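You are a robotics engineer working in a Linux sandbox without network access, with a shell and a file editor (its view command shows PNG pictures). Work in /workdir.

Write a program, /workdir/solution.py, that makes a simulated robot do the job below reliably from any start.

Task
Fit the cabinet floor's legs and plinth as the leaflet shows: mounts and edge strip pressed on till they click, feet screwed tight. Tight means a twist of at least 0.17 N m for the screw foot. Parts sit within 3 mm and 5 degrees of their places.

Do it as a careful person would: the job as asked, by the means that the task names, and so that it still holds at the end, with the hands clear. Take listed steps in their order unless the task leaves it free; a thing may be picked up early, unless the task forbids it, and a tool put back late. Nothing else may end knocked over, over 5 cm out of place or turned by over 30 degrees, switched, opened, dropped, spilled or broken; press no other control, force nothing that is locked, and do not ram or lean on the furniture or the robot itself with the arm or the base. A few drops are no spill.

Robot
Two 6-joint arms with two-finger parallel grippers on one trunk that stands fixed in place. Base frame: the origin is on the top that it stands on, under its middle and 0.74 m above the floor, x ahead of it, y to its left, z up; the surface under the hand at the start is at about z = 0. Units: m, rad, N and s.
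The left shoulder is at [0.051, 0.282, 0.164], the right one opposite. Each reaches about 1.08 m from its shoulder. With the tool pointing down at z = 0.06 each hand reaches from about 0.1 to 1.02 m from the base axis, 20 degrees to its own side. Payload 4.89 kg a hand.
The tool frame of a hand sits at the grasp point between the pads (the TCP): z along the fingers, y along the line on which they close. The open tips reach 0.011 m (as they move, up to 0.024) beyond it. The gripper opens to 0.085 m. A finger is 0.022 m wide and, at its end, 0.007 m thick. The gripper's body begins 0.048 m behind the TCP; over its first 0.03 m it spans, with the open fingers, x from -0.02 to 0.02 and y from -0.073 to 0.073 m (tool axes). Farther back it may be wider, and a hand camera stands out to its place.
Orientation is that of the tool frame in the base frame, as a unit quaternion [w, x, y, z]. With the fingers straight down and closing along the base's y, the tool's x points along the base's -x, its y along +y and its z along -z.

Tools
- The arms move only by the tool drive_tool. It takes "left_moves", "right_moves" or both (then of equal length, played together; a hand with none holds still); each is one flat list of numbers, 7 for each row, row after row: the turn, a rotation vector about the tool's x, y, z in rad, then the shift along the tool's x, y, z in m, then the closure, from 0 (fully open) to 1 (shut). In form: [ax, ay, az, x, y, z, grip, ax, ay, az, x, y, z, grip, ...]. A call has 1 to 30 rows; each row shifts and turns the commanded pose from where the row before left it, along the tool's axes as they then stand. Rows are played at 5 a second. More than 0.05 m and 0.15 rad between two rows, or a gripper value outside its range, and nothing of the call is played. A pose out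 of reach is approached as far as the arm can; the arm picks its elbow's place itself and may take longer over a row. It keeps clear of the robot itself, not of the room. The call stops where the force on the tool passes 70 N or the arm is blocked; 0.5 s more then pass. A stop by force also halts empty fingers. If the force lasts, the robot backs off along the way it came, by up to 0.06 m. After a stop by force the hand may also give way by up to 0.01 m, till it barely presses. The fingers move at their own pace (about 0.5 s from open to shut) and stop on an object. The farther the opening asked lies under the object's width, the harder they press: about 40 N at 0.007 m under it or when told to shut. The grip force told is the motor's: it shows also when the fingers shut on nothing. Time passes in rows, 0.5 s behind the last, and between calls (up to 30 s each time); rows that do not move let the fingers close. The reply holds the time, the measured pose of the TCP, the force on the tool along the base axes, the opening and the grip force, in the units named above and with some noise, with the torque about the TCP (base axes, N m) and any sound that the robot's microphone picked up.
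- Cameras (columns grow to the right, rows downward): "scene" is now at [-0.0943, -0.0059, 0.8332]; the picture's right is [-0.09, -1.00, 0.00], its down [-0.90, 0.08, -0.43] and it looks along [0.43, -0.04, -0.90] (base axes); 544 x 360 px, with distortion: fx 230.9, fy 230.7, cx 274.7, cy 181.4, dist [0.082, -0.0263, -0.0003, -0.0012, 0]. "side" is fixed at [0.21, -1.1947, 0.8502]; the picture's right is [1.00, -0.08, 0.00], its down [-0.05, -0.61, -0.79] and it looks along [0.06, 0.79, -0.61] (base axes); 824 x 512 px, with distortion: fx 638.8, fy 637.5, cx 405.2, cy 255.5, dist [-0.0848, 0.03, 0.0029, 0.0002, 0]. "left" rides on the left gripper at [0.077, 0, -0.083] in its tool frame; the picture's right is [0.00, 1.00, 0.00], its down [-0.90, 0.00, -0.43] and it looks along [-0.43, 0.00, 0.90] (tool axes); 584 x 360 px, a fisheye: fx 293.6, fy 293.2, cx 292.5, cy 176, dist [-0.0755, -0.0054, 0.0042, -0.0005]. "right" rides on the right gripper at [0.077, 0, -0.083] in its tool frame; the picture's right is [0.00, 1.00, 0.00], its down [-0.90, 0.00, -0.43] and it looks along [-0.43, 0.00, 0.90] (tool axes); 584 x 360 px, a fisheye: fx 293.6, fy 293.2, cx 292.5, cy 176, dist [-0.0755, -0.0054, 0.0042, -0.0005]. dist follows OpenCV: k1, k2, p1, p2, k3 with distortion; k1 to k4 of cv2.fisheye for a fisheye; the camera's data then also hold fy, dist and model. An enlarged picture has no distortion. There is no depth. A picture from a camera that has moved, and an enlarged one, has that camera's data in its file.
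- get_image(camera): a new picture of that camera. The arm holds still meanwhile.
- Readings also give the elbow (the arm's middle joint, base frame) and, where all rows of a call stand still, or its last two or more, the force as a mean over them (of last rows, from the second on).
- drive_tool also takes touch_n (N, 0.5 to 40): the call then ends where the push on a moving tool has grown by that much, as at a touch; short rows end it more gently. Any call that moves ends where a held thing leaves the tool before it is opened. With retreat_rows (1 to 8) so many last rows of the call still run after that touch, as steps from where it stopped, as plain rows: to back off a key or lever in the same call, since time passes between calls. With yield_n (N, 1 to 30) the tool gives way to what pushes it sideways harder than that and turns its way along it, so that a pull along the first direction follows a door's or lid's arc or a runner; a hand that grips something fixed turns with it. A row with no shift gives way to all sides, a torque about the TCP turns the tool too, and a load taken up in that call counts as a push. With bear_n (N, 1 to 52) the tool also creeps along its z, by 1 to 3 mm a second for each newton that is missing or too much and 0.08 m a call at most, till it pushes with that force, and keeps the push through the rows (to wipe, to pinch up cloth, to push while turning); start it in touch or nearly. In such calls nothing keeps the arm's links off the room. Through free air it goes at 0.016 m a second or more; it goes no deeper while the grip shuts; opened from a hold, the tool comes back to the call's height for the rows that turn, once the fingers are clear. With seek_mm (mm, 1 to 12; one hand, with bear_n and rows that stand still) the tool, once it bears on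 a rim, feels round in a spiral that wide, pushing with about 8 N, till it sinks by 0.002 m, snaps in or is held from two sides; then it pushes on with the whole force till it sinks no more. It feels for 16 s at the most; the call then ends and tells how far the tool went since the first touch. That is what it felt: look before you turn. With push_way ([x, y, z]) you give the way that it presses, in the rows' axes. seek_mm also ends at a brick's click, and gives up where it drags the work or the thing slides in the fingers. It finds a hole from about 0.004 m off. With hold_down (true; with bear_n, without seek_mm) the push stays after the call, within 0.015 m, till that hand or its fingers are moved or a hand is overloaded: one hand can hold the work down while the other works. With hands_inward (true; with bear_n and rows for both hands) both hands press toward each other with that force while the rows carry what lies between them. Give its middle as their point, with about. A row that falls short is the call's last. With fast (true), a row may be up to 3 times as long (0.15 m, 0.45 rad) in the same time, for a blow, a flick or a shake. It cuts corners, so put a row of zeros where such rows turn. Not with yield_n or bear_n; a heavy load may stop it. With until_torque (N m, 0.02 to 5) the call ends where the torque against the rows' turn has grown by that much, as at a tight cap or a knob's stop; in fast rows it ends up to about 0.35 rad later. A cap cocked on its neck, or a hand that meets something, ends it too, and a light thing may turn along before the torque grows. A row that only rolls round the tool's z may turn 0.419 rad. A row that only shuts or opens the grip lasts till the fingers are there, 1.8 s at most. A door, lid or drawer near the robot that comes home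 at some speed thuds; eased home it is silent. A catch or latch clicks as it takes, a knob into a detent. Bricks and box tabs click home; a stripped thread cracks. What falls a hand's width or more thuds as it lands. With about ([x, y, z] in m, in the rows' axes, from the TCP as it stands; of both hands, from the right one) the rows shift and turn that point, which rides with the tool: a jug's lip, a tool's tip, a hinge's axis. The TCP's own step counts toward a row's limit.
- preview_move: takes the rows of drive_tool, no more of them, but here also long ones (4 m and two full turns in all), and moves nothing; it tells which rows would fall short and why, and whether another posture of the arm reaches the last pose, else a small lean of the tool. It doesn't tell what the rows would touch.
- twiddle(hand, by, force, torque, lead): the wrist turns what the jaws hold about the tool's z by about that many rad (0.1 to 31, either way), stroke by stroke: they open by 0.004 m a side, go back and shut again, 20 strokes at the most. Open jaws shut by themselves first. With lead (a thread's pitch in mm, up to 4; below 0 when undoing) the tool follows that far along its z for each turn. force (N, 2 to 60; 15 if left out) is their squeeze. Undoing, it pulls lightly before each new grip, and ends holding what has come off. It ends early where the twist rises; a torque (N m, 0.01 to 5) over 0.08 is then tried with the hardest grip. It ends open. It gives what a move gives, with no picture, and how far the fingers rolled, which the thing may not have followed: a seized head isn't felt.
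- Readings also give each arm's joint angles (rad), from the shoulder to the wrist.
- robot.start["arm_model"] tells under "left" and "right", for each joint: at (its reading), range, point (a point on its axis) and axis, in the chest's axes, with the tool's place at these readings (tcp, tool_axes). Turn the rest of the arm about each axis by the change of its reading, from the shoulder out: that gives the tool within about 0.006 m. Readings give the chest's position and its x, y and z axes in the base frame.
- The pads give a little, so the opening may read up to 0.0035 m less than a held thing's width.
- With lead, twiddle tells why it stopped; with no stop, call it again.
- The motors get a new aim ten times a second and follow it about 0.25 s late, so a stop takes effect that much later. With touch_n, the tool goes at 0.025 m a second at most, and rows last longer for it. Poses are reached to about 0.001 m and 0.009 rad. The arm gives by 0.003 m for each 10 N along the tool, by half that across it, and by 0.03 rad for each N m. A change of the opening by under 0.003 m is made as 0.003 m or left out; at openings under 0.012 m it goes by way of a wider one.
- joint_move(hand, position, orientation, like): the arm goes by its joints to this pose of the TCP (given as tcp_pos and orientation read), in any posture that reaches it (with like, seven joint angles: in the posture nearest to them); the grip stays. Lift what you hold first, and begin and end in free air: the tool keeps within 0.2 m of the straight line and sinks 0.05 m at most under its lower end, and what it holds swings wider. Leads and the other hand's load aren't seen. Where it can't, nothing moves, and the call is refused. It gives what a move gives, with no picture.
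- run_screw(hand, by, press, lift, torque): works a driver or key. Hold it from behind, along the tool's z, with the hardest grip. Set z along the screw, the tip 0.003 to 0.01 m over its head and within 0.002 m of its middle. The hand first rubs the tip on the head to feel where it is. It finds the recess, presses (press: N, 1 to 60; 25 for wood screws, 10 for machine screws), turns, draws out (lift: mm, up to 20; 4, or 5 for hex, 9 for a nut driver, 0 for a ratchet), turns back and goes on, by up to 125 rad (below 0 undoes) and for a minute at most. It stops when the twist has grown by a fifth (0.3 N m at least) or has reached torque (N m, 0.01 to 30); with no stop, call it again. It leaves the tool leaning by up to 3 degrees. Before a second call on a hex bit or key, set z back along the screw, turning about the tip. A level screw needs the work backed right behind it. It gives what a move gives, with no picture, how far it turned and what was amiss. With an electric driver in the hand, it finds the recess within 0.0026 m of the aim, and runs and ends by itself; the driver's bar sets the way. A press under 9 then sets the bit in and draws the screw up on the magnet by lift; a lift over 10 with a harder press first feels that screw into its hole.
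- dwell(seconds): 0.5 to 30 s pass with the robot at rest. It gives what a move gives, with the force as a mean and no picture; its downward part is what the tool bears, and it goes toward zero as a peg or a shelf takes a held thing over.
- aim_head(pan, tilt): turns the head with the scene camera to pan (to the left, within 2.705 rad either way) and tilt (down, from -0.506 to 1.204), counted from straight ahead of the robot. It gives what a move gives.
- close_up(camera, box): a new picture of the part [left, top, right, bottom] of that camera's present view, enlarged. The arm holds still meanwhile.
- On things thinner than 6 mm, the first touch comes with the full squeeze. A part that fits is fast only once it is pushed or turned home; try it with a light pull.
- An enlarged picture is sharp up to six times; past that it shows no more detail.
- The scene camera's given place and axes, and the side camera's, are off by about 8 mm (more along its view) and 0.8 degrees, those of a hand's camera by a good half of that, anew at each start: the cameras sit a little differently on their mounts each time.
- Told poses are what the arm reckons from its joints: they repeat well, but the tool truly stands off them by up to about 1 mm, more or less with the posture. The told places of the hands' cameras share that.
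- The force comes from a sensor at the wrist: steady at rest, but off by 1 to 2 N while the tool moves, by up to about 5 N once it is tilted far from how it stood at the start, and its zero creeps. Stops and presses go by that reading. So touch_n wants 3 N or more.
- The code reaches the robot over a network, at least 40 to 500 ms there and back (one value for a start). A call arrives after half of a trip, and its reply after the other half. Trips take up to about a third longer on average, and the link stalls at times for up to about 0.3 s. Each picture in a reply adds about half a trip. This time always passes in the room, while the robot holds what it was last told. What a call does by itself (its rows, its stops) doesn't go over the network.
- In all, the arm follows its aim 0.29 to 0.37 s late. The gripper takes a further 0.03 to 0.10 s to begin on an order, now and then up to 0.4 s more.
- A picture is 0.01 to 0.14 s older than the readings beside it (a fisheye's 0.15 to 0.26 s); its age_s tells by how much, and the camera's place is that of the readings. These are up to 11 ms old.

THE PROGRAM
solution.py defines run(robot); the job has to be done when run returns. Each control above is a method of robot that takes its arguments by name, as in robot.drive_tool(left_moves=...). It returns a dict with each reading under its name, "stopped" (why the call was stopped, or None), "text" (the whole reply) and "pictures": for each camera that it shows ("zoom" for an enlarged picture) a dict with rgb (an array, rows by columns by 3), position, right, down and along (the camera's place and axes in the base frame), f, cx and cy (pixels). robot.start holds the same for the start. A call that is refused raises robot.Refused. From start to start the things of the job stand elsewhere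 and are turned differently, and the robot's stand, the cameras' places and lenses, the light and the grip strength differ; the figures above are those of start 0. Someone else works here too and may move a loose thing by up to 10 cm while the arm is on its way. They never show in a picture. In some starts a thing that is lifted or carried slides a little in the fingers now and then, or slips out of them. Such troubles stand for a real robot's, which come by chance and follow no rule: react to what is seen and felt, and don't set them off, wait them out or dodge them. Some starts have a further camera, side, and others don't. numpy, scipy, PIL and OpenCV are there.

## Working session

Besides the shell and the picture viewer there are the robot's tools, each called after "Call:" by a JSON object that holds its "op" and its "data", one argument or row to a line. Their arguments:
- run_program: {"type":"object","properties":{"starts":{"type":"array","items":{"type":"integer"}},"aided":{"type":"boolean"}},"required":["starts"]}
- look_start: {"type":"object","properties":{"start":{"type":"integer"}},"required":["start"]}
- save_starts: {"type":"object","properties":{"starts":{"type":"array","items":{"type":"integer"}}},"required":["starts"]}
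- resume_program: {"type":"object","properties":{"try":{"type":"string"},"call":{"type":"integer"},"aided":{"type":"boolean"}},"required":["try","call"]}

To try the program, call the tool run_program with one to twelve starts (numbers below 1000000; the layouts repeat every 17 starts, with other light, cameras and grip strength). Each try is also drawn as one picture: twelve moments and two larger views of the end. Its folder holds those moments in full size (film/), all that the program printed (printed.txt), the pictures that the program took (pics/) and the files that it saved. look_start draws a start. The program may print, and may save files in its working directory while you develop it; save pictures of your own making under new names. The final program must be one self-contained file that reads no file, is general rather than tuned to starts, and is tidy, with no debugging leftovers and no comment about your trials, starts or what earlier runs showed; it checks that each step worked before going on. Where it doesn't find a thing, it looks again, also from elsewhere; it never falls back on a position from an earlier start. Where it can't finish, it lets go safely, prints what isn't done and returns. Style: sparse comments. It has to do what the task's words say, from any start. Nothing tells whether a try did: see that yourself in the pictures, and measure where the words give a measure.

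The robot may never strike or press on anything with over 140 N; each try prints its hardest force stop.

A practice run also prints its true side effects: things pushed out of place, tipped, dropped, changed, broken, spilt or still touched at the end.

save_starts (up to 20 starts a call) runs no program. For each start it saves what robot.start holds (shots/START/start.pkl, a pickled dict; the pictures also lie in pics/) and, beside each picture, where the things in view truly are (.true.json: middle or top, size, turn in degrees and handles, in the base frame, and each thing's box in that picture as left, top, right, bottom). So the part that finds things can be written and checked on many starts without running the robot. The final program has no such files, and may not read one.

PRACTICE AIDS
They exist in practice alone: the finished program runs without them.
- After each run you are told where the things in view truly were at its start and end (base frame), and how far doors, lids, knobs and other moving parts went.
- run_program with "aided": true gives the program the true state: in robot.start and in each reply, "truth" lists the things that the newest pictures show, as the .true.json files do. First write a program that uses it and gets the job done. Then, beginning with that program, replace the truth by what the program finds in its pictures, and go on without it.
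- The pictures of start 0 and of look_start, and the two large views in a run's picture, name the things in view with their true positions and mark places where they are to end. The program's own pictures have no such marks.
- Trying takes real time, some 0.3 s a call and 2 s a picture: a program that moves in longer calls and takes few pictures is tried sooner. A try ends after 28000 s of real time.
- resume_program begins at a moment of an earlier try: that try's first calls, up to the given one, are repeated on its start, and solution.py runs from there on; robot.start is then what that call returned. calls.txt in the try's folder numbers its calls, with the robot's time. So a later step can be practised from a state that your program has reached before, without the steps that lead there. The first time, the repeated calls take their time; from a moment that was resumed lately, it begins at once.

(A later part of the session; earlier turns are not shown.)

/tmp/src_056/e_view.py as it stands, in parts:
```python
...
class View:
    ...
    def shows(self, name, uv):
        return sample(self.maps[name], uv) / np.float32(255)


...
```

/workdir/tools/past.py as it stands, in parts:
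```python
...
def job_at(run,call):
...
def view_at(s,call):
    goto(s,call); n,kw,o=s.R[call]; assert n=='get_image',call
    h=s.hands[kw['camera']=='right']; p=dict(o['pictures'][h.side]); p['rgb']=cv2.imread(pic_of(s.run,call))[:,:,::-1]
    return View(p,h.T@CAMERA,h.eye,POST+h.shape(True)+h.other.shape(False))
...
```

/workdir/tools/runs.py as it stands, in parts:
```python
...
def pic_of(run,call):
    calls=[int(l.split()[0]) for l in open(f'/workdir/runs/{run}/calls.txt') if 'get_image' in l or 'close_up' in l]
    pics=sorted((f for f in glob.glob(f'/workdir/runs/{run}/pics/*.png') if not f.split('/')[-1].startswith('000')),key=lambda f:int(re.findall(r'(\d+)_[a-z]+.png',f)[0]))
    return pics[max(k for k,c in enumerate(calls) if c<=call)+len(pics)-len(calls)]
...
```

```bash
cd /workdir && awk '$1>=1268 && $1<=1400' runs/056_start103/log.txt | cut -c1-220; echo; awk '$1>=545 && $1<=720' runs/056_start103/log.txt | grep -v follow_panel | cut -c1-200
```

```text
 1268 #545 follow_panel True err (-0.2,-1.0,0.5) yaw -0.4 tilt 0.3/0 at (228.8,-171.9,21.5) -13.4 
 1268 #545 relatch (114.4,-197.9,83.4) loose 0 
 1268 #545 fill ======== foot True loose 0 [6.0s]
 1268 #545 next_move left board (340.1,61.3,45.8) cost 1.1 w12 lean 0,0 FINAL to (207.9,-259.6,30.2) 
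 1276 #549 look (340.1,61.3,45.8) True 
 1280 #551 look (340.1,61.3,45.8) True 
 1280 #551 review board True err (-1.0,1.9,-5.6) yaw -0.1 tilt 8.4/0 z [-0.   0.1  1. ] [3.4s]
 1280 #551 inspect err (-1.0,1.9,-5.6) yaw -0.1 tilt 8.4/0 [3.7s]
 1294 #555      l {'touch_n': 6} 13 p (338.7,71.5,107.0) F [0.7, -0.4, -1.2] T [0.01, 0.12, 0.01] gap 0.0257 q5 0.518  stopped in row 8 (left hand): the force on the tool changed by as much as was asked; the commanded po
 1294 #555 take SETBACK the fingers met something on the way to a board
 1298 #558 look (339.0,61.9,41.4) True 
 1301 #560 look (339.0,61.9,41.4) True 
 1305 #562 look (339.0,61.9,41.4) True 
 1305 #562 review board True err (-1.7,1.6,-6.2) yaw -0.1 tilt 7.8/0 z [-0.   0.1  1. ] [3.4s]
 1305 #562 next_move left board (338.3,61.6,40.8) cost 1.2 w12 lean 8,0 FINAL to (207.9,-259.6,30.2) 
 1320 #567 look (338.3,61.6,40.8) True 
 1324 #569 look (338.3,61.6,40.8) True 
 1324 #569 review board True err (-0.6,-0.3,0.2) yaw -0.1 tilt 0.1/0 z [-0.  0.  1.] [3.1s]
 1324 #569 inspect err (-0.6,-0.3,0.2) yaw -0.1 tilt 0.1/0 [3.3s]
 1339 #573      l {'touch_n': 6} 13 p (339.2,60.3,83.9) F [-0.1, -0.8, -0.3] T [0.09, -0.03, 0.0] gap 0.0257 q5 -2.534  
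 1342 #575 take True gap 12.0 [3.4s]
 1351 #578 follow_panel True err (0.5,-0.9,0.5) yaw -0.5 tilt 0.4/0 at (229.4,-171.9,21.5) -13.5 
 1354 #579      l {'touch_n': 6} 8 p (207.5,-260.3,157.7) F [0.2, -0.6, -1.5] T [0.07, 0.04, -0.01] gap 0.012 q5 0.934  
 1358 #580 watch from (343.3,-250.3,-215.0) in tool 
 1358 #582 follow_panel True err (0.2,-0.8,1.0) yaw -0.4 tilt 0.2/0 at (229.2,-171.8,22.0) -13.4 
 1358 #582 check_hold 0.80 err (0.7,0.4,-1.4) yaw -0.6 tilt 0.7/0 hold (-0.3,0.3,77.1) 
 1361 #585 follow_panel True err (0.1,-0.9,1.1) yaw -0.4 tilt 0.2/0 at (229.1,-171.9,22.1) -13.4 
 1361 #585 check_hold 0.79 err (-0.7,0.4,-1.2) yaw -0.6 tilt 0.5/0 hold (-2.7,0.4,77.9) 
 1364 #588 follow_panel True err (-0.1,-1.1,1.1) yaw -0.4 tilt 0.2/0 at (228.9,-172.1,22.1) -13.4 
 1364 #588 check_hold 0.84 err (0.4,0.4,-0.7) yaw -0.0 tilt 0.6/1 hold (-0.8,0.2,77.4) 
 1367 #591 follow_panel True err (-0.1,-0.7,0.9) yaw -0.5 tilt 0.4/0 at (228.9,-171.8,21.9) -13.5 
 1367 #591 check_hold 0.78 err (0.8,0.6,-1.4) yaw -0.5 tilt 0.5/0 hold (-0.5,0.3,77.4) 
 1373 #593      l {'touch_n': 5} 12 p (207.6,-260.6,106.0) F [0.5, 0.6, -0.7] T [0.05, -0.03, 0.0] gap 0.012 q5 0.932  
 1373 #593 lower (-1.1) 
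 1373 #593 slide_on True h (-1.1) 
 1377 #596 follow_panel True err (0.2,-0.7,1.0) yaw -0.4 tilt 0.2/0 at (229.2,-171.7,22.0) -13.4 
 1380 #598 look (208.1,-259.5,69.2) True 
 1384 #600 look (208.1,-259.5,69.2) True 
 1384 #600 follow_panel True err (0.3,-0.6,0.7) yaw -0.4 tilt 0.3/0 at (229.2,-171.6,21.7) -13.4 
 1384 #600 track_plinth 0.87 err (6.0,4.4,1.5) yaw -0.4 tilt 2.8/6 off (3.3,0.6,-0.3) lean -2.9 
 1384 #600 fill ======== board True loose 0 [14.5s]
 1384 #600 next_move left strip (488.4,-267.6,7.7) cost 1.6 w18 lean 0,3 FINAL to (212.2,-256.3,95.5) 
 1388 #602 inspect err (0.3,0.5,-0.2) yaw -0.3 tilt 0.1/0 
 1394 #604      l {'touch_n': 6} 13 p (488.9,-268.3,27.6) F [-0.4, -1.1, -0.1] T [0.14, -0.06, 0.03] gap 0.0324 q5 -0.766  
 1398 #606 take True gap 18.5 

  545 #229 fill ======== clip True loose 0 
  545 #229 next_move right clip (512.6,-503.8,12.8) cost 2.0 w44 lean 0,0 FINAL to (114.4,-198.0,27.3) 
  556 #232 inspect err (0.6,-0.2,-2.0) yaw 0.4 tilt 0.4/0 
  562 #234      r {'touch_n': 6} 13 p (526.5,-502.3,23.6) F [0.0, -0.3, 0.2] T [0.05, -0.01, 0.04] gap 0.0583 q5 2.562  
  565 #236 take SETBACK a clip was not gripped well
  568 #239 look (513.6,-504.2,13.0) True 
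  573 #241 look (513.6,-504.2,13.0) True 
  573 #241 review clip False err (-55.4,-7.2,-2.0) yaw -0.6 tilt 0.4/0 z [0. 0. 1.] 
  576 #243 look (520.0,-520.0,20.0) True 
  580 #245 look (569.4,-496.6,15.0) True 
  580 #245 search clip True [3.2s]
  585 #247 look (488.5,-267.5,7.7) True 
  589 #249 look (488.5,-267.5,7.7) True 
  594 #251 look (488.5,-267.5,7.7) True 
  594 #251 review strip True err (0.4,0.4,-0.3) yaw -0.2 tilt 0.1/0 z [0. 0. 1.] [2.1s]
  594 #251 next_move right clip (569.7,-496.9,14.8) cost 1.6 w44 lean 0,0 FINAL to (114.4,-198.0,27.3) 
  599 #253 inspect err (0.5,0.1,-0.6) yaw -0.3 tilt 0.0/0 
  605 #255      r {'touch_n': 6} 13 p (583.2,-495.5,25.1) F [-0.1, -0.1, -0.4] T [0.01, -0.02, 0.05] gap 0.0583 q5 2.606  
  609 #257 take True gap 43.9 
  616 #260      r {'touch_n': 6} 8 p (115.0,-198.3,123.2) F [-0.3, 0.4, -0.1] T [-0.04, -0.05, 0.05] gap 0.0439 q5 2.491  
  624 #261 watch from (64.4,216.2,-75.8) in tool 
  624 #263 check_hold 0.85 err (-0.4,0.6,-0.1) yaw -0.4 tilt 0.3/0 hold (-0.0,0.9,25.3) 
  624 #263 seat SETBACK the clip has shifted too far in the fingers
  636 #267 check_hold 0.90 err (-0.5,0.2,-1.0) yaw 0.5 tilt 0.7/1 hold (-0.2,1.2,26.2) 
  641 #269      r {'touch_n': 4} 13 p (445.2,360.4,25.1) F [-0.5, 0.1, 1.0] T [-0.01, -0.09, 0.04] gap 0.0439 q5 0.946  stopped in row 13 (right hand): the force on the tool changed by as much as was 
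  645 #272 inspect err (-1.0,0.7,-0.5) yaw -0.2 tilt 0.2/0 
  647 #274 look (459.0,360.7,14.5) True 
  652 #276 look (459.0,360.7,14.5) True 
  652 #276 review clip True err (-1.3,0.8,-0.8) yaw -0.1 tilt 0.4/0 z [-0. -0.  1.] 
  652 #276 next_move left clip (458.7,360.8,14.2) cost 1.8 w44 lean 0,0 FINAL to (114.0,-198.4,26.4) 
  663 #279 inspect err (-0.7,0.5,-0.8) yaw -0.1 tilt 0.4/0 
  669 #281      l {'touch_n': 6} 13 p (446.1,360.8,25.9) F [0.3, -1.0, 0.3] T [0.13, 0.02, 0.01] gap 0.0576 q5 -0.195  
  672 #283 take True gap 43.9 
  682 #287      l {'touch_n': 6} 8 p (113.1,-198.7,124.5) F [-0.1, -0.6, -0.2] T [0.09, -0.02, 0.02] gap 0.0439 q5 -0.529  
  686 #288 watch from (-63.7,-215.2,-78.4) in tool 
  686 #290 check_hold 0.79 err (-0.2,0.6,0.3) yaw -0.9 tilt 0.5/0 hold (0.1,0.3,26.3) 
  689 #293 check_hold 0.85 err (-0.4,0.2,-0.0) yaw -0.2 tilt 0.5/0 hold (0.0,0.4,26.3) 
  697 #295      l {'touch_n': 5} 18 p (114.1,-197.2,51.9) F [-1.5, 0.0, 1.3] T [0.0, -0.13, 0.0] gap 0.0439 q5 -0.525  
  697 #295 lower (-1.0) 
  697 #295 slide_on True h (-1.0) 
  700 #298 fill ======== clip True loose 0 [10.2s]
  700 #298 next_move left foot (195.8,158.2,27.7) cost 1.0 w51 lean 0,0 FINAL to (341.6,-144.0,56.4) 
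  706 #300 inspect err (-0.4,-0.4,-0.5) yaw 0.0 tilt 0.3/0 
  712 #302      l {'touch_n': 6} 13 p (195.5,157.6,57.2) F [-0.6, -1.4, -0.1] T [0.18, -0.09, 0.01] gap 0.0655 q5 -0.684  
  715 #304 take True gap 51.1 
```

```bash
cd /workdir && cat src/g_find.py; cat tools/past.py tools/replay.py
```

```text
# ---------------------------------------------------------------- finding things by their silhouettes

def level_grid(centre, cell, half):
    x, y = np.meshgrid(*(np.arange(-n, n + 1) * cell for n in half))
    return np.add(centre, np.dstack([x, y, 0 * x]))


def find_bench(views):
    """The rectangle of the plane z = 0 that holds the most bench and the least of anything else."""
    grid = level_grid((0.35, 0, 0), 0.01, (65, 100)).reshape(-1, 3)
    seen = shown = 0
    for view in views:
        uv = view.project(grid)
        bench = view.shows("bench", uv)
        clear = view.shows("open", uv) * np.maximum(view.shows("unclipped", uv), bench)
        seen, shown = seen + clear, shown + clear * bench
    votes, options = (shown - 0.35 * seen) / np.maximum(seen, 1), []
    for angle in np.radians(np.arange(-44, 46, 2)):
        cells = np.int32((grid @ rot(Z * angle))[:, :2] / 0.01 + 150.5)
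        table = np.bincount(cells @ (300, 1), votes, 300 * 300).reshape(300, 300)
        spans = [(0, 300), (120, 180)]
        for axis in 0, 1, 0, 1:
            total = np.r_[0, np.cumsum(np.moveaxis(table, axis, 0)[:, slice(*spans[1 - axis])].sum(1))]
            end = (total - np.minimum.accumulate(total)).argmax()
            spans[axis] = end - total[end::-1].argmin(), end
        options.append((table[slice(*spans[0]), slice(*spans[1])].sum(), angle, (np.array(spans) - 150.5) * 0.01))
    _, angle, (x, y) = max(options, key=lambda o: o[0])
    return box(x + (0.01, -0.01), y + (0.01, -0.01), 1).at(spin(angle))


def stands_out(kind, panel, view, uv):
    """Tells a grey thing from the white panel under it: the strip is warmer in tone, a foot is colder."""
    top = view.project(apply(panel.T, level_grid((0, 0, 0), 0.01, (14, 9))))
    tones = view.shows("warmth", top)[view.shows("white", top) * view.shows("open", top) > 0.9]
    lead = view.shows("warmth", uv) - np.median(tones) if len(tones) else 0
    return above(lead, 0.045, 0.025) if kind is STRIP else above(-lead, 0.07, 0.03)


class Layers:
    """What the views show of one colour, laid on a level grid through the height of a kind of thing."""

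    def __init__(self, kind, views, bench, known, centre, span):
        self.kind, self.cell = kind, min(0.001 + kind.radius / 50, 0.006) * (2 if np.max(span) > 0.3 else 1)
        self.centre = np.array([*centre[:2], apply(kind.rests[0], kind.middle)[2]])
        self.half = int((1.4 * kind.radius + 0.012) / self.cell)
        self.span = np.int32(np.broadcast_to(span, 2) / self.cell)
        grid = level_grid(self.centre, self.cell, self.span + self.half)
        panel = [t for t in known if t.kind is PANEL and kind in PARTS]
        known = [t for t in known if t.kind is not BLOCK and t not in panel]
        known += [Thing(RIM, t.T) for t in panel if kind.colour in ("brown", "grey")]
        self.layers = []
        for view in views:
            camera, uv = view.T[:3, 3], view.project(grid)
            far, height = np.linalg.norm(grid - camera, axis=2), camera[2] - self.centre[2]
            weight = view.shows("open", uv) * above(height / far, 0.5, 0.1) * 0.4 / far
            if height > self.centre[2] + 0.05 and weight.max() > 0.1:
                weight *= bench.distance(camera + (grid - camera) * camera[2] / height) < 0
                for things, grow in (known, 0.002), ([t for t in known if t.kind in (LEAFLET, CARTON)], 0.015):
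                    shadow = self.shadow(things, camera, far.shape)
                    weight *= cv2.dilate(shadow, None, iterations=math.ceil(grow / self.cell)) == 0
                shown = view.shows(kind.colour, uv)
                if panel and kind.colour == "grey":
                    shown *= np.where(self.shadow(panel, camera, far.shape), stands_out(kind, panel[0], view, uv), 1)
                self.layers.append((camera, np.float32(weight), np.float32(weight * shown)))
        self.layers = sorted(self.layers, key=lambda layer: -layer[1].sum())[:4 if np.max(span) < 0.3 else None]

    def shadow(self, things, camera, shape):
        mask = np.zeros(shape, np.uint8)
        for thing in things:
            for pts in thing.kind.corners:
                p = apply(thing.T, pts) - camera
                p = camera + p * ((self.centre[2] - camera[2]) / np.minimum(p[:, 2:], -0.03))
                p = (p - self.centre)[:, :2] / self.cell + (shape[1] // 2, shape[0] // 2)
                cv2.fillConvexPoly(mask, cv2.convexHull(np.int32(p * 16)), 1, cv2.LINE_8, 4)
        return mask

    def merge(self):
        weight, shown = (sum(layer[k] for layer in self.layers) for k in (1, 2))
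        seen = np.minimum(weight / 0.5, 1)
        self.layers = [(self.centre + 100 * Z, seen, seen * (shown / (weight + 1e-6)) ** 2)]

    def overlap(self, T):
        """For each shift of the pose over the grid, how well the silhouettes cover the colour, from 0 to 1."""
        thing, size = Thing(self.kind, moved(T, self.centre * (1, 1, 0))), 2 * self.half + 1
        both = either = least = 0
        for camera, weight, shown in self.layers:
            mask = np.float32(self.shadow([thing], camera, (size, size)))
            rim = cv2.dilate(mask, None, iterations=int((0.008 + self.kind.radius / 20) / self.cell))
            mask = (mask + cv2.erode(mask, None)) / 2
            both = both + cv2.matchTemplate(shown, mask, cv2.TM_CCORR)
            spilt = cv2.matchTemplate(shown, rim - mask, cv2.TM_CCORR)
            either = either + cv2.matchTemplate(weight, mask, cv2.TM_CCORR) + spilt
            least += 0.6 * mask.sum() / len(self.layers)
        return both / np.maximum(either, least + 1)

    def best(self, poses):
        """The score and pose of the best match among the poses and all their shifts."""
        scores = np.array([self.overlap(T) for T in poses])
        return self.pick(poses, scores)[:2]

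    def slide(self, T):
        """The pose, moved along the thing's length to where it covers the most of the colour."""
        reach, length = int(0.35 / self.cell), round(2 * self.kind.radius / self.cell)
        pts = apply(T, self.kind.middle + np.outer(np.arange(-reach, reach + 1) * self.cell, X))
        cells = (pts - self.centre)[:, :2] / self.cell + self.span + self.half
        votes = sum(sample(shown - 0.5 * weight, cells) for _, weight, shown in self.layers)
        cover = np.convolve(votes, np.ones(length), "same")
        return T @ shift(self.cell * (np.flatnonzero(cover > cover.max() - 0.5).mean() - reach - (1 - length % 2) / 2))

    def pick(self, poses, scores):
        k, row, col = np.unravel_index(scores.argmax(), scores.shape)
        x, y = self.centre[:2] + ((col, row) - self.span) * self.cell
        return scores.max(), moved(poses[k], (x, y, 0)), row, col


def turned(kind, rest, arc):
    """The rest at headings so close that the thing's ends move by arc from one to the next."""
    period = kind.period if abs(rest[2, 2]) > 0.999 else 2 * math.pi
    n = max(1, round(period * kind.radius / arc))
    return [spin(period * k / n) @ rest for k in range(n)]


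def spots(kind, views, bench, known, count):
    """Likely poses of a kind of thing anywhere on the bench, the best first."""
    layers = Layers(kind, views, bench, known, (0.36, 0), (0.46, 0.8))
    if not layers.layers:
        return []
    layers.merge()
    poses = turned(kind, kind.rests[0], 0.04 if kind.radius < 0.1 or kind is LEAFLET else 0.012)
    scores, out = np.array([layers.overlap(T) for T in poses]), []
    while len(out) < count + 6:
        score, T, row, col = layers.pick(poses, scores)
        if score < 0.12:
            break
        out.append(T)
        n = int(min(1.1 * kind.radius, 0.1) / layers.cell)
        scores[:, max(0, row - n):row + n, max(0, col - n):col + n] = 0
    return out


def facing_views(thing, views, most=5):
    ways = [view.T[:3, 3] - thing.centre() for view in views]
    near = sorted(range(len(views)), key=lambda k: np.linalg.norm(ways[k]))
    return [views[k] for k in near if unit(ways[k])[2] > 0.4][:most + 3]


def hollowness(T, views):
    """By how much more than a closed face the middle of a strip's underside is darker than both its rims."""
    pts, contrasts = apply(T, level_grid((0, 0, 0), 0.0074, (19, 1))), []
    for view in views:
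        uv, way = view.project(pts), view.T[:3, 3] - pts[1]
        shown = (view.shows("open", uv).min(0) > 0.99) & (way @ T[:3, 2] < -1.1 * (way * way).sum(1) - 0.02)
        shade = 4 * view.shows("light", uv)[:, shown]
        contrasts += list(np.minimum(shade[0], shade[2]) - shade[1])
    return np.median(contrasts) - 0.07 - 0.13 * abs(T[2, 2]) if len(contrasts) > 8 else 0


def open_side(T, views):
    """The strip's pose or the same turned over, whichever has its channel where the views show it."""
    return max(T, T @ pose(tipped(180), (0, 0, 0.015)), key=lambda T: hollowness(T, views))


def refine(thing, views, bench, known):
    """The thing as fitted to the views, with a score from 0 to 1; it keeps its tilt unless it clearly lies askew."""
    kind, fits, axes = thing.kind, [], rot(Z * yaw_of(thing.T))
    level = kind is PANEL or kind is BOARD and thing.T[2, 2] > 0.99
    for tilt, lift in [(0.008, 0.0008), (0.15, 0.004)][:1 if level else 2]:
        seen = Thing(kind, thing.T)
        seen.views = views
        spread = [0.008 if kind is STRIP else tilt, tilt, 0.2, 0.005, 0.005, lift]
        counts = fit([seen], views, [s for t in known for s in t.solids()], spread, 0.006, axes)
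        layers = Layers(kind, views, bench, known, seen.centre(), 0)
        if counts.any() and layers.layers:
            seen.score = 0.6 * layers.best([moved(seen.T, seen.centre() * (-1, -1, 0))])[0] + 0.4 * support(counts)
            seen.score += 25 * min(seen.bottom() + 0.003, 0) * (kind is not PANEL)
            seen.backing = support(counts[:1])
        if kind is STRIP:
            seen.T = open_side(seen.T, views)
            seen.score += 0.3 * min(hollowness(seen.T, views), 0.15)
        fits.append(seen)
        if seen.score > 0.85:
            break
    return max(fits, key=lambda t: t.score + 0.04 * (t is fits[0]))


def propped(kind, T):
    """Poses near a given one in which a mount or a long thing might lean or lie on other things."""
    R = T[:3, :3]
    if kind is MOUNT:
        level = unit(np.cross(Z, R[:, 2]) + 1e-3 * X)
        turns = [rot(Z * yaw) @ rot(level * tip) @ R @ rot(Z * roll)
                 for yaw in (-0.25, 0, 0.25) for tip in (-0.25, 0, 0.25) for roll in np.arange(8) * math.pi / 8]
        return [kind.resting(R @ rot(Z * math.pi * (R[2, 1] < 0)), lift) for R in turns for lift in (0, 0.006)]
    level, rolls = unit(np.cross(Z, R[:, 0])), (-0.25, 0, 0.25) if kind is BOARD else (0,)
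    turns = [rot(Z * yaw) @ rot(level * tip) @ R @ rot(X * roll) for yaw in (-0.04, 0, 0.04) for roll in rolls
             for tip in (-0.3, -0.16, -0.07, 0, 0.07, 0.16, 0.3)]
    return [kind.resting(R, lift) for R in turns for lift in (0, 0.021, 0.111)]


def prop_up(thing, views, bench, known):
    """The thing, or one that leans or lies on something if that explains the pictures better."""
    kind, things = thing.kind, [thing]
    layers = Layers(kind, views, bench, known, thing.centre(), 0.008 if kind is MOUNT else 0.12)
    if thing.score < 0.82 and layers.layers:
        for _, T in ranked(layers.best([T]) for T in propped(kind, thing.T))[:4]:
            things.append(refine(Thing(kind, T), facing_views(Thing(kind, T), views), bench, known))
    return max(things, key=lambda t: t.score)


def identify(kind, views, bench, known, T, fallen=False):
    """The thing that best explains the pictures near a likely pose; a long one may have fallen over if so told."""
    look = lambda T, span: Layers(kind, views, bench, known, apply(T, kind.middle), span)

    def fitted(score, T):
        thing = Thing(kind, T, score)
        if score < 0.3 or kind in (LEAFLET, CARTON):
            return thing
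        return refine(thing, facing_views(thing, views), bench, known)

    def aligned(rest, T, layers):
        for step in (0.15, 0.05, 0.02) if kind is LEAFLET else (0.04, 0.015):
            ends = (0, math.pi) if step > 0.1 else (0,)
            score, T = layers.best([spin(yaw_of(T) + k * step + end) @ rest for k in range(-3, 4) for end in ends])
            T = layers.slide(T) if kind is STRIP else T
            layers = look(T, 0.03)
        return score, T

    layers = look(T, 0.012 + kind.radius * (0.5 if kind is STRIP or fallen and kind is BOARD else 0.2))
    if not layers.layers:
        return Thing(kind, T)
    if kind.radius < 0.05:
        below = [t.T[2, 3] + t.kind.corners[0][:, 2].max() for t in known if t.kind in (PANEL, BLOCK)
                 and t.solids()[0].distance(layers.centre * (1, 1, 0) + 0.01 * Z) < 0]
        rests = kind.rests + [moved(rest, Z * level) for level in below[:1] for rest in kind.rests[:5]]
        trials = ranked(layers.best(turned(kind, rest, 0.012)) for rest in rests)
        things = [fitted(*trial) for trial in trials[:3] if trial[0] > trials[0][0] - 0.12]
    else:
        things = [fitted(*aligned(kind.rests[0], T, layers))]
        if fallen and things[0].score < 0.88:
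            things += [fitted(*trial) for trial in ranked(aligned(rest, T, layers) for rest in kind.rests[1:])[:2]]
    best = max(things, key=lambda t: t.score + 0.015 * (kind in LONG and t is things[0]))
    return prop_up(best, views, bench, known) if kind is MOUNT and best.score > 0.5 else best


def find(kind, views, bench, known, count, fallen=False):
    """Up to count things of a kind that are not among the known ones."""
    found = []
    for T in spots(kind, views, bench, known, count):
        sure = [t for t in found if t.score > 0.76]
        if len(sure) >= count:
            break
        thing = identify(kind, views, bench, known + sure, T, fallen)
        rivals = [t for t in found if np.linalg.norm(thing.centre() - t.centre()) < min(0.8 * kind.radius, 0.1)]
        if thing.score > max([0.3] + [t.score for t in rivals]):
            found = [t for t in found if t not in rivals] + [thing]
    found = sorted(found, key=lambda t: -t.score)[:count + 1]
    return [prop_up(t, views, bench, known) for t in found[:1]] + found[1:] if fallen and kind in LONG else found


def find_blocks(views, bench, known):
    """The wooden blocks, which have the bench's colour and are told by the pattern of their holes."""
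    cell, seen, dark = 0.003, 0.2, 0
    grid, patch = level_grid((0.36, 0, 0.024), cell, (150, 270)), level_grid((0, 0, 0), cell, (28, 28))
    for view in views:
        uv, way = view.project(grid), grid - view.T[:3, 3]
        weight = view.shows("open", uv) * above(-unit(way)[..., 2], 0.7, 0.1)
        dent = cv2.morphologyEx(4 * view.shows("light", uv), cv2.MORPH_BLACKHAT, np.ones((13, 13)))
        seen, dark = seen + weight, dark + weight * above(dent, 0.2, 0.15)
    poses, holes = turned(BLOCK, np.eye(4), 0.006), [cylinder(r, 1, x, y) for x, y, r in SOCKETS]
    scores, best, found = np.full(dark.shape, -1.0), np.zeros(dark.shape, int), []
    for k, T in enumerate(poses):
        inner = np.float32(above(-gaps(holes, patch @ T[:3, :3]), 0, cell / 2))
        rim = cv2.dilate(inner, None, iterations=3) - inner
        match = cv2.filter2D(np.float32(dark / seen), -1, inner / inner.sum() - rim / rim.sum())
        best[match > scores], scores = k, np.maximum(scores, match)
    scores *= bench.distance(grid) < -0.05
    blockers, spread = [s for t in known for s in t.solids()], (0.002, 0.002, 0.06, 0.005, 0.005, 0.0002)
    for _ in range(BLOCK.count + 3):
        row, col = np.unravel_index(scores.argmax(), scores.shape)
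        block = Thing(BLOCK, moved(poses[best[row, col]], grid[row, col] * (1, 1, 0)))
        block.score = support(fit([block], facing_views(block, views), blockers, spread, 0.005))
        scores *= np.linalg.norm(grid - grid[row, col], axis=2) > (0.14 if block.score > 0.5 else 0.03)
        found.append(block)
    return [t for t in sorted(found, key=lambda t: -t.score)[:BLOCK.count] if t.score > 0.5]
"""job_at(run, call): the program's model at the last checkpoint before a call; view_at(job, call): that call's picture."""
import sys,glob,os; sys.path[:0]=['/workdir/tools']
from dev import *
import build as _b; NS=_b.load(); globals().update(NS)
from runs import replies, pic_of
import dev; dev.__dict__.update(NS); KINDS.update({k:NS[v.name.upper()] for k,v in KINDS.items()})
class Fake:
    Refused=Exception
    def __init__(s,R): s.start=R[0][2]
def job_at(run,call):
    R=replies(run); s=Job(Fake(R)); s.R,s.run=R,run
    cks=[int(f.split('_')[-1][:-4]) for f in glob.glob(f'/workdir/runs/{run}/ck_*.pkl')]
    ck=pickle.load(open(f'/workdir/runs/{run}/ck_{max([c for c in cks if c<=call] or [min(cks)])}.pkl','rb'))
    s.things=[Thing(NS[k],T,sc) for k,T,sc in ck['things']]; s.panel=s.of(PANEL)[0]
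    s.top,s.fixtures=Solid(*ck['top']),[Solid(*f) for f in ck['fixtures']]
    for k,(i,k.place,k.done,k.turned) in ((k,v) for k,v in zip(s.slots,ck['slots'])): k.part=None if i is None else s.things[i]
    for h,v in zip(s.hands,ck['hands']): h.eye.T,h.eye.tone,h.opening,_=v; h.eye.casts=[h.eye.tone]*7
    goto(s,call); return s
def goto(s,call):
    for n,kw,o in s.R[max(1,call-30):call+1]:
        if n!='get_image': s.state.update(o)
def view_at(s,call):
    goto(s,call); n,kw,o=s.R[call]; assert n=='get_image',call
    h=s.hands[kw['camera']=='right']; p=dict(o['pictures'][h.side]); p['rgb']=cv2.imread(pic_of(s.run,call))[:,:,::-1]
    return View(p,h.T@CAMERA,h.eye,POST+h.shape(True)+h.other.shape(False))
def truth_at(s,call,kind):
    for c in range(call,0,-1):
        t=[t for t in true_things(s.R[c][2].get('truth') or []) if t.kind is kind]
        if t: return t
def images(s,a,b): return [c for c in range(a,b+1) if s.R[c][0]=='get_image']
def save(ims,cols=3,size=(584,360),names=None):
    if os.path.exists('/workdir/v/a.png'): os.remove('/workdir/v/a.png')
    mont(ims,'/workdir/v/a.png',cols,size,names)
"""Offline: ns, job = at(run, call) replays a run's own solution.py up to a call; from_ck loads a checkpoint into the present source."""
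import sys,os,re,glob,pickle; sys.path[:0]=['/workdir/tools']
import numpy as np, cv2
from runs import replies, tr
import build
np.set_printoptions(precision=4,suppress=True,linewidth=170)
class End(BaseException): pass
class Replay:
    class Refused(Exception): pass
    def __init__(s,run,upto=10**9):
        s.R=replies(run); s.k=0; s.upto=upto; s.run=run
        s.pics=iter(sorted((f for f in glob.glob(f'/workdir/runs/{run}/pics/*.png') if not f.split('/')[-1].startswith('000')),key=lambda f:int(re.findall(r'(\d+)_[a-z]+.png',f)[0])))
        s.start=s.R[0][2]
        for c,p in s.start['pictures'].items(): p['rgb']=cv2.imread(f'/workdir/runs/{run}/pics/000_{c}.png')[...,::-1].copy()
    def __getattr__(s,name):
        def call(**kw):
            s.k+=1
            if s.k>s.upto or s.k>=len(s.R): raise End()
            n,k0,r=s.R[s.k]; assert n==name,(s.k,n,name); r=dict(r); r['pictures']={c:dict(p,rgb=cv2.imread(next(s.pics))[...,::-1].copy()) for c,p in r['pictures'].items()}
            return r
        return call
def at(run,call,hook=None):
    os.makedirs('/tmp/replay',exist_ok=True); here=os.getcwd(); os.chdir('/tmp/replay')
    ns={}; exec(compile(open(f'/workdir/runs/{run}/solution.py').read(),'sol','exec'),ns); jobs=[]; init=ns['Job'].__init__
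    ns['Job'].__init__=lambda s,r:(jobs.append(s),init(s,r))[1]; ns['print']=lambda *a,**k:None
    if hook: hook(ns)
    try: ns['run'](Replay(run,call))
    except End: pass
    os.chdir(here); return ns,jobs[0]
def from_ck(run,call=None):
    from mock import Mock
    import mock
    cks=sorted(int(re.findall(r'ck_(\d+)',f)[0]) for f in glob.glob(f'/workdir/runs/{run}/ck_*.pkl')); call=call or cks[-1]
    ck=pickle.load(open(f'/workdir/runs/{run}/ck_{call}.pkl','rb')); os.makedirs('/tmp/replay',exist_ok=True); here=os.getcwd(); os.chdir('/tmp/replay')
    ns=build.load(extra=['/workdir/exp/dbg.py']); os.chdir(here); R=Mock(int(run.split('start')[1])%17); R.start=ck['start']; R.r.update(ck['state']); job=ns['Job'](R); ns['restore'](job,ck)
    R.T={h.side:h.T for h in job.hands}; return ns,job
def listing(job):
    for t in job.things: print(t.kind.name[:3],np.int32(np.round(t.centre()*1000)),'y%d t%d s%d'%(np.degrees(np.arctan2(t.T[1,0],t.T[0,0])),np.degrees(np.arccos(np.clip(t.T[2,2],-1,1))),100*t.score),end='; ')
    print()
```

```bash
cd /workdir && sed -n 1,200p tools/dev.py | grep -n "^def " ; cat src/f_fit.py; cat > exp/q1.py <<'E'
import sys; sys.path.insert(0,'/workdir/tools')
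from past import *
s=job_at('056_start103',600)
ims=[cv2.imread(pic_of(s.run,c)) for c in (547,549,551,598,600,658)]
cv2.imwrite('/workdir/v/a.png',np.vstack([np.hstack(ims[i:i+2]) for i in (0,2,4)]))
E
OMP_NUM_THREADS=1 python exp/q1.py
```

```text
7:def true_things(tr):
15:def robot_mask(arms,q,side,gap=FULL_GAP):
23:def survey_views(n,d):
28:def draw(v,things,others=(),z=1,mask=True):
36:def calibrated(n,d):
42:def ortho(V,z,x=(-0.1,0.85),y=(-0.75,0.75),res=0.001,grid=0.05):
54:def plan_picture(V,things,bench=None,res=0.0025,x=(-0.1,0.85),y=(-0.85,0.85)):


# ---------------------------------------------------------------- fitting a shape to the edges in pictures

def outline(thing, view, others):
    """The visible points of a thing's outline, with the outward way of each in the picture."""
    camera, e = view.T[:3, 3], thing.kind.edges
    facing = np.einsum("ijk,ik->ij", e[:, 1:3], apply(inv(thing.T), camera) - e[:, 0]) > 0
    e = e[facing[:, 0] != facing[:, 1]] @ thing.T[:3, :3].T
    pts = e[:, 0] + thing.T[:3, 3]
    if len(pts):
        uv = view.project(pts)
        keep = np.unique(np.floor(uv / 3) @ (1, 4096), return_index=True)[1]
        keep = keep[view.shows("open", uv[keep]) > 0.99]
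        e, pts = e[keep], pts[keep]
    out = unit(np.cross(camera - pts, e[:, 4]))
    out *= np.sign((out * e[:, 3]).sum(1))[:, None]
    keep = ~hidden(pts, camera, others)
    if len(thing.kind.solids) > 1:
        keep &= ~hidden(pts + 0.0012 * out, camera, thing.solids(), np.arange(-0.06, 0.06, 0.003))
    pts, along, out = pts[keep], unit(e[keep, 4]), out[keep]
    uv = view.project(pts)
    normal = unit((view.project(pts + 1e-4 * along) - uv)[:, ::-1] * (1, -1))
    return pts, normal * np.sign(((view.project(pts + 1e-4 * out) - uv) * normal).sum(1))[:, None]


def find_edges(view, pts, normal, colour, reach):
    """Offset, in pixels along each normal, of the best step out of the colour; NaN where there is none."""
    reach = np.clip(reach * view.focal[0] / np.linalg.norm(pts - view.T[:3, 3], axis=1, keepdims=True), 2.5, 30)
    s = np.arange(-int(reach.max()) - 4, int(reach.max()) + 5)
    uv = view.project(pts)[:, None] + normal[:, None] * s[:, None]
    step = np.linalg.norm(np.gradient(sample(view.rgb, uv) / np.float32(256), axis=1), axis=2)
    inside, clear = view.shows(colour, uv), view.shows("open", uv)
    before, after = (np.roll(inside, 2 * k, 1) + np.roll(inside, 3 * k, 1) for k in (1, -1))
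    peak = (step >= np.roll(step, 1, 1)) & (step > np.roll(step, -1, 1)) & (np.abs(s) <= reach) & (clear > 0.99)
    score = peak * np.sqrt(step) * before / 2 * (1 - 0.35 * after) * np.exp(-0.7 * (s / reach) ** 2)
    i, j = np.arange(len(pts)), np.clip(score.argmax(1), 1, len(s) - 2)
    a, b, c = step[i, j - 1], step[i, j], step[i, j + 1]
    offset = s[j] + (a - c) / np.minimum(2 * (a - 2 * b + c), -1e-6)
    return np.where((score[i, j] > 0.5) & (b > 2.5), offset, np.nan), reach[:, 0]


def fit(things, views, others, spread, reach=0.008, axes=np.eye(3), eyes=()):
    """Moves the things as one body onto their edges. spread is the doubt beforehand: three turns and three
    shifts in the given axes. Any eyes are calibrated as well. Returns, for each view, the points that were
    looked for and those that were found."""
    first = 6 + 6 * len(eyes)
    doubt = np.r_[spread, ([0.01] * 3 + [0.005] * 3) * len(eyes), ([0.0004] * 3 + [0.4]) * len(views)]
    x, counts = np.zeros(len(doubt)), np.zeros((len(views), 2))
    for stage, span in enumerate(reach * np.array([1, 0.7, 0.4, 0.2, 0.1, 0.1])):
        rows, misses, scales, weights, owner = [], [], [], [], []
        pivot = things[0].centre()
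        counts[:] = 0
        for k, view in enumerate(views):
            for thing in things:
                pts, normal = outline(thing, view, others + [s for t in things if t is not thing for s in t.solids()])
                if len(pts) < 3:
                    continue
                slope = np.column_stack([((view.project(pts + 1e-5 * d) - view.project(pts)) * normal).sum(1) * 1e5
                                         for d in np.eye(3)])
                miss, pixels = find_edges(view, pts, normal, thing.kind.sides, span)
                J = np.zeros((len(pts), len(x)))
                J[:, :6] = np.hstack([np.cross(pts - pivot, slope) @ axes, slope @ axes])
                if view.eye in eyes:
                    R, at = view.T[:3, :3], 6 + 6 * eyes.index(view.eye)
                    J[:, at:at + 6] = -np.hstack([np.cross(pts - view.T[:3, 3], slope) @ R, slope @ R])
                J[:, first + 4 * k:][:, :4] = np.column_stack([slope, np.full(len(pts), thing is things[0])])
                ok = ~np.isnan(miss)
                counts[k, 0] += len(pts)
                rows.append(J[ok])
                misses.append((miss - J[:, first:] @ x[first:])[ok])
                scales.append(np.maximum(0.25 * pixels[ok], 0.6))
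                weights.append(np.full(ok.sum(), 4 * min(1, 40 / len(pts))))
                owner.append(np.full(ok.sum(), k))
        if not rows:
            break
        J, miss, scale, weight, owner = map(np.concatenate, (rows, misses, scales, weights, owner))
        step = np.zeros(len(x))
        for _ in range(5):
            w = weight * (0.6 / scale) ** 2 / (1 + ((miss - J @ step) / scale) ** 2)
            step = np.linalg.solve(J.T @ (J * w[:, None]) + np.diag(doubt ** -2), J.T @ (w * miss) - x / doubt ** 2)
        x += step
        counts[:, 1] = np.bincount(owner, np.abs(miss - J @ step) < 1.2, len(views))
        change = shift(*pivot) @ pose(rot(axes @ step[:3]), axes @ step[3:6]) @ shift(*-pivot)
        for thing in things:
            thing.T = change @ thing.T
        for eye, d in zip(eyes, step[6:first].reshape(-1, 6)):
            eye.T = eye.T @ pose(rot(d[:3]), d[3:])
    return counts


def support(counts):
    return counts[:, 1].sum() / (counts[:, 0].sum() + 5)


def ranked(trials):
    return sorted(trials, key=lambda trial: -trial[0])


def find_ends(things, views, others):
    """Moves long things along their length onto their ends and tells how far; a far shift has to show clearly."""
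    before, spread, trials = things[0].T, np.array([1e-4, 1e-4, 1e-4, 0.005, 1e-4, 1e-4]), []
    for far in 0.018 * np.arange(-6, 7):
        body = [Thing(t.kind, moved(t.T, far * before[:3, 0])) for t in things]
        sought, found = fit(body, views, others, spread, 0.012, before[:3, :3]).sum(0)
        if not far or found > 0.65 * sought and apart(before, body[0].T)[0] > 0.011:
            trials.append((2 * found - sought - 15 * bool(far), body))
    for thing, seen in zip(things, ranked(trials)[0][1]):
        thing.T = seen.T
    return apart(before, things[0].T)[0]
```

View /workdir/v/a.png

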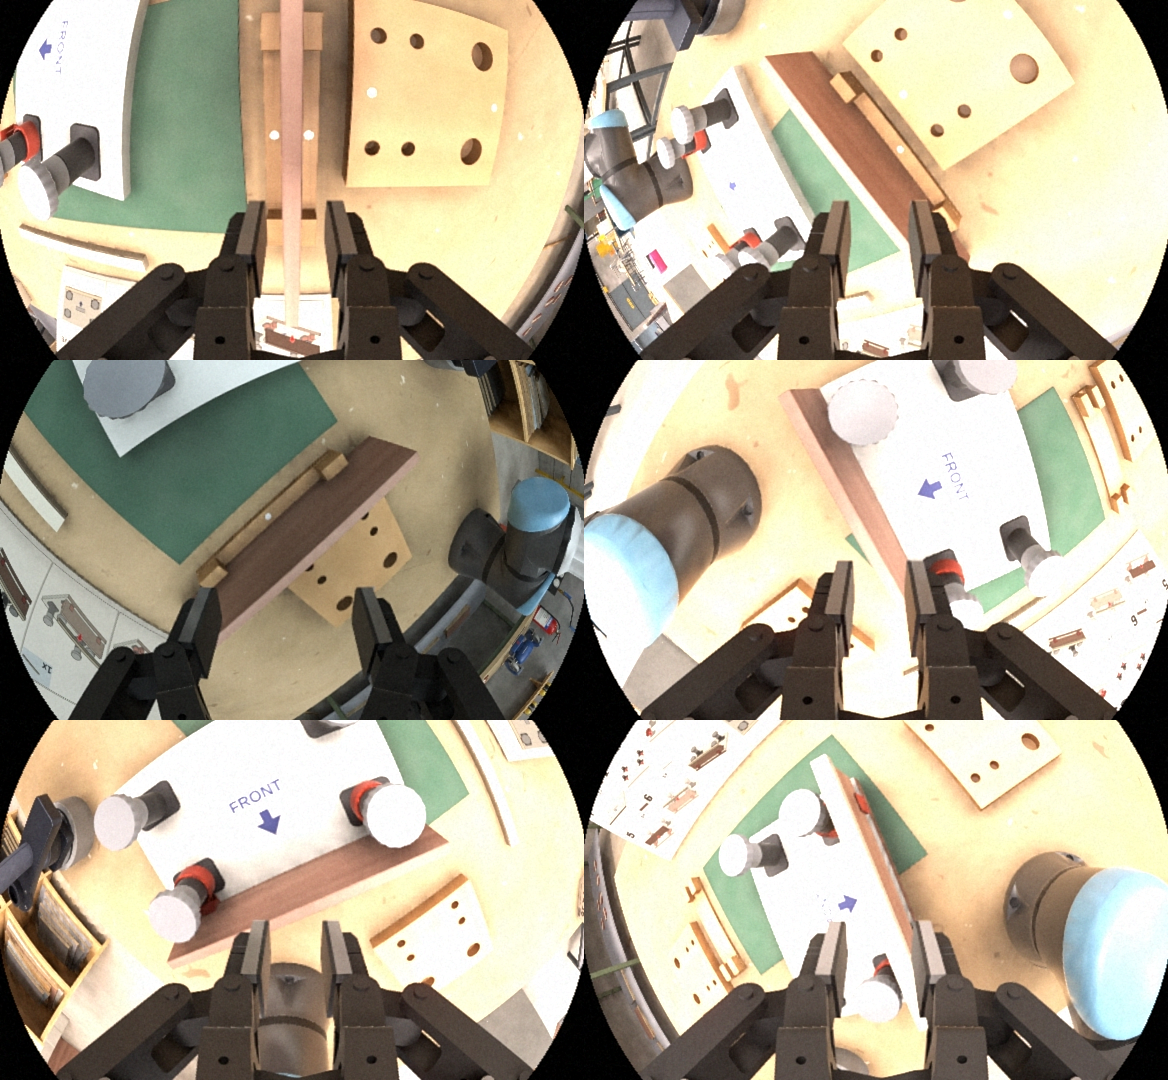

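```bash
cd /workdir && cat src/e_view.py; cat > exp/q2.py <<'E'
import sys; sys.path.insert(0,'/workdir/tools')
from past import *
s=job_at('056_start103',600)
ims=[]
for c in (547,549,598,600):
    v=view_at(s,c); im=cv2.imread(pic_of(s.run,c))
    uv=np.dstack(np.meshgrid(np.arange(584),np.arange(360))).astype(float)
    m=v.shows('brown',uv)
    ims.append(np.hstack([im,np.uint8(np.dstack([m*255]*3))]))
cv2.imwrite('/workdir/v/a.png',np.vstack(ims))
for c,pts in ((547,[(292,20),(292,100),(292,180),(292,260),(270,100),(310,30),(400,100),(560,200)]),(600,[(250,225),(330,200),(400,165),(330,170),(100,250)]),(598,[(210,50),(250,130),(300,200),(260,110)])):
    v=view_at(s,c)
    for p in pts: print(c,p,cv2.imread(pic_of(s.run,c))[p[1]-1:p[1]+2,p[0]-1:p[0]+2,::-1].mean((0,1)).round(), v.shows('brown',np.array([p],float)))
print([h.eye.tone for h in s.hands])
E
OMP_NUM_THREADS=1 python exp/q2.py
```

```text
# ---------------------------------------------------------------- pictures

def above(value, level, soft):
    return np.clip(0.5 + (value - level) / (2 * soft), 0, 1)


# Each rule takes brightness, redness and yellowness as log ratios, with the bare bench at zero.
COLOURS = {
    "bench": lambda l, a, b: above(-np.abs(a), -0.08, 0.02) * above(-np.abs(b), -0.1, 0.02),
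    "dark": lambda l, a, b: above(-1.22 * np.exp(l) - a - b, -0.58, 0.08) * above(a - b, -0.12, 0.05),
    "grey": lambda l, a, b: above(-b - 0.05 * l, 0.1, 0.035) * above(a - b, -0.08, 0.04) * above(l, -1.2, 0.2),
    "pale": lambda l, a, b: np.maximum(COLOURS["grey"](l, a, b), 0.45 * above(-np.abs(a + 0.06), -0.08, 0.02)
                                       * above(-np.abs(b + 0.07), -0.08, 0.02) * above(l, -0.6, 0.1)),
    "white": lambda l, a, b: above(l, -0.12, 0.12) * above(-a - b, 0.15, 0.06),
    "red": lambda l, a, b: above(a, 0.22, 0.07) * above(a - b, 0.14, 0.04),
    "brown": lambda l, a, b: above(a - b, 0.07, 0.03) * above(a, -0.02, 0.03) * above(-a, -0.28 + 0.08 * l, 0.06),
    "wood": lambda l, a, b: above(l, -0.15, 0.15) * above(b, -0.2, 0.05),
    "blue": lambda l, a, b: above(-b, 0.42, 0.08),
    "light": lambda l, a, b: above(l, -1, 2),
    "warmth": lambda l, a, b: above(a + b + 0.2 * l, -0.3, 0.5),
}


class Eye:
    """How a hand's camera really sits, relative to where it is said to be, and the tone in which it shows the bench."""

    def __init__(self):
        self.T, self.tone, self.casts = np.eye(4), np.array([5.24, 0.13, 0.23]), []

    def adapt(self, shades):
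        """Tells which pixels are bare bench, the warmest large area in the first pictures, and takes their tone."""
        lit = shades[(shades[..., 0] > 4.4) & (shades[..., 0] + shades[..., 1] < 5.54)]
        if len(self.casts) < 7 and len(lit):
            warmth = lit[:, 1] + lit[:, 2]
            self.casts.append(np.median(lit[np.abs(warmth - np.quantile(warmth, 0.75, method="lower")) < 0.05], 0))
        cast = np.median(self.casts or [self.tone], 0)
        bench = (np.abs(shades - (5.1, cast[1], cast[2] + 0.03)) < (0.7, 0.09, 0.14)).all(2)
        if bench.mean() > 0.04:
            self.tone = np.median(shades[bench], 0)
        return bench


class View:
    """A picture with its camera's place and a map of each colour; the map "open" leaves out the robot's own body."""

    def __init__(self, picture, told, eye, robot):
        self.told, self.eye, self.robot = told, eye, robot
        self.focal = np.array([picture["f"], picture.get("fy", picture["f"])])
        self.centre = np.array([picture["cx"], picture["cy"]])
        self.bend = picture["dist"] if picture.get("model") == "fisheye" else None
        rgb = cv2.GaussianBlur(np.asarray(picture["rgb"], np.float32), (0, 0), 0.7)
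        r, g, b = cv2.split(np.log(rgb + 4))
        shades = np.dstack([g, r - g, g - b])
        bench = eye.adapt(shades[2::4, 2::4])
        light, red, yellow = cv2.split(shades - np.float32(eye.tone))
        glare = (rgb[..., 0] > 246) & (yellow > -0.1) & (red < 0)
        red[glare], bench = 0, bench | glare[2::4, 2::4]
        spread = lambda m: cv2.GaussianBlur(np.float32(m), (0, 0), self.focal[0] / 28)
        light -= cv2.resize(spread(light[2::4, 2::4] * bench) / (spread(bench) + 0.02), g.shape[::-1])
        self.rgb = np.uint16(256 * rgb)
        self.maps = {name: np.uint8(255 * rule(light, red, yellow) + 0.5) for name, rule in COLOURS.items()}
        self.maps["unclipped"] = np.uint8(255 * (rgb[..., 1] < 250))
        self.mask()

    @property
    def T(self):
        return self.told @ self.eye.T

    def project(self, pts):
        T = self.T
        c = (pts - T[:3, 3]) @ T[:3, :3]
        if self.bend is None:
            return c[..., :2] / np.maximum(c[..., 2:], 1e-3) * self.focal + self.centre
        r = np.hypot(c[..., 0], c[..., 1]) + 1e-12
        t = np.minimum(np.arctan2(r, c[..., 2]), 1.6)
        return c[..., :2] * (t * np.polyval([*self.bend[::-1], 1], t * t) / r)[..., None] * self.focal + self.centre

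    def mask(self):
        mask = self.maps["open"] = np.zeros(self.rgb.shape[:2], np.uint8)
        cv2.circle(mask, np.int32(self.centre), 2000 if self.bend is None else int(0.95 * self.focal[0]), 255, -1)
        mask[:2] = mask[-2:] = mask[:, :2] = mask[:, -2:] = 0
        for s in self.robot:
            beads = apply(s.T, np.outer(np.linspace(-1, 1, 1 + math.ceil(4 * s.half[2] / s.grow)), s.half))
            way = beads - self.T[:3, 3]
            far = np.linalg.norm(way, axis=1)
            for uv, d, ahead in zip(self.project(beads), far, way @ self.T[:3, 2]):
                if ahead > 0.2 * d and d > 1.2 * s.grow:
                    cv2.circle(mask, np.int32(uv.round()), int(self.focal[0] * math.asin(s.grow / d) + 4), 0, -1)

    def shows(self, name, uv):
        return sample(self.maps[name], uv) / np.float32(255)


def sample(image, uv):
    uv = np.asarray(uv, np.float32)
    out = cv2.remap(image, uv.reshape(len(uv), -1, 2), None, cv2.INTER_LINEAR)
    return out.reshape(uv.shape[:-1] + image.shape[2:])


RAY = 0.003 + 0.3 * np.linspace(0, 1, 36) ** 2.2


def hidden(pts, camera, solids, steps=RAY):
    """Whether a solid lies on the line of sight to each point."""
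    if not len(pts) or not solids:
        return np.zeros(len(pts), bool)
    way = camera - pts
    steps = np.minimum(steps, np.linalg.norm(way, axis=1, keepdims=True))
    return (gaps(solids, pts[:, None] + unit(way)[:, None] * steps[..., None], most=1e-4) < 0).any(1)
547 (292, 20) [243. 184. 159.] [1.]
547 (292, 100) [226. 168. 144.] [1.]
547 (292, 180) [243. 184. 159.] [1.]
547 (292, 260) [254. 225. 193.] [0.6902]
547 (270, 100) [216. 160. 119.] [1.]
547 (310, 30) [194. 145. 110.] [1.]
547 (400, 100) [255. 231. 171.] [0.]
547 (560, 200) [255. 251. 194.] [0.]
600 (250, 225) [140. 128. 114.] [0.0039]
600 (330, 200) [233. 211. 180.] [0.]
600 (400, 165) [254. 254. 205.] [0.]
600 (330, 170) [206. 148. 123.] [1.]
600 (100, 250) [242. 210. 182.] [0.3843]
598 (210, 50) [253. 212. 182.] [0.3922]
598 (250, 130) [255. 211. 182.] [0.5686]
598 (300, 200) [250. 198. 168.] [1.]
598 (260, 110) [190. 143. 122.] [1.]
[array([5.2953, 0.1431, 0.1849], dtype=float32), array([5.2408, 0.0839, 0.2082], dtype=float32)]
```

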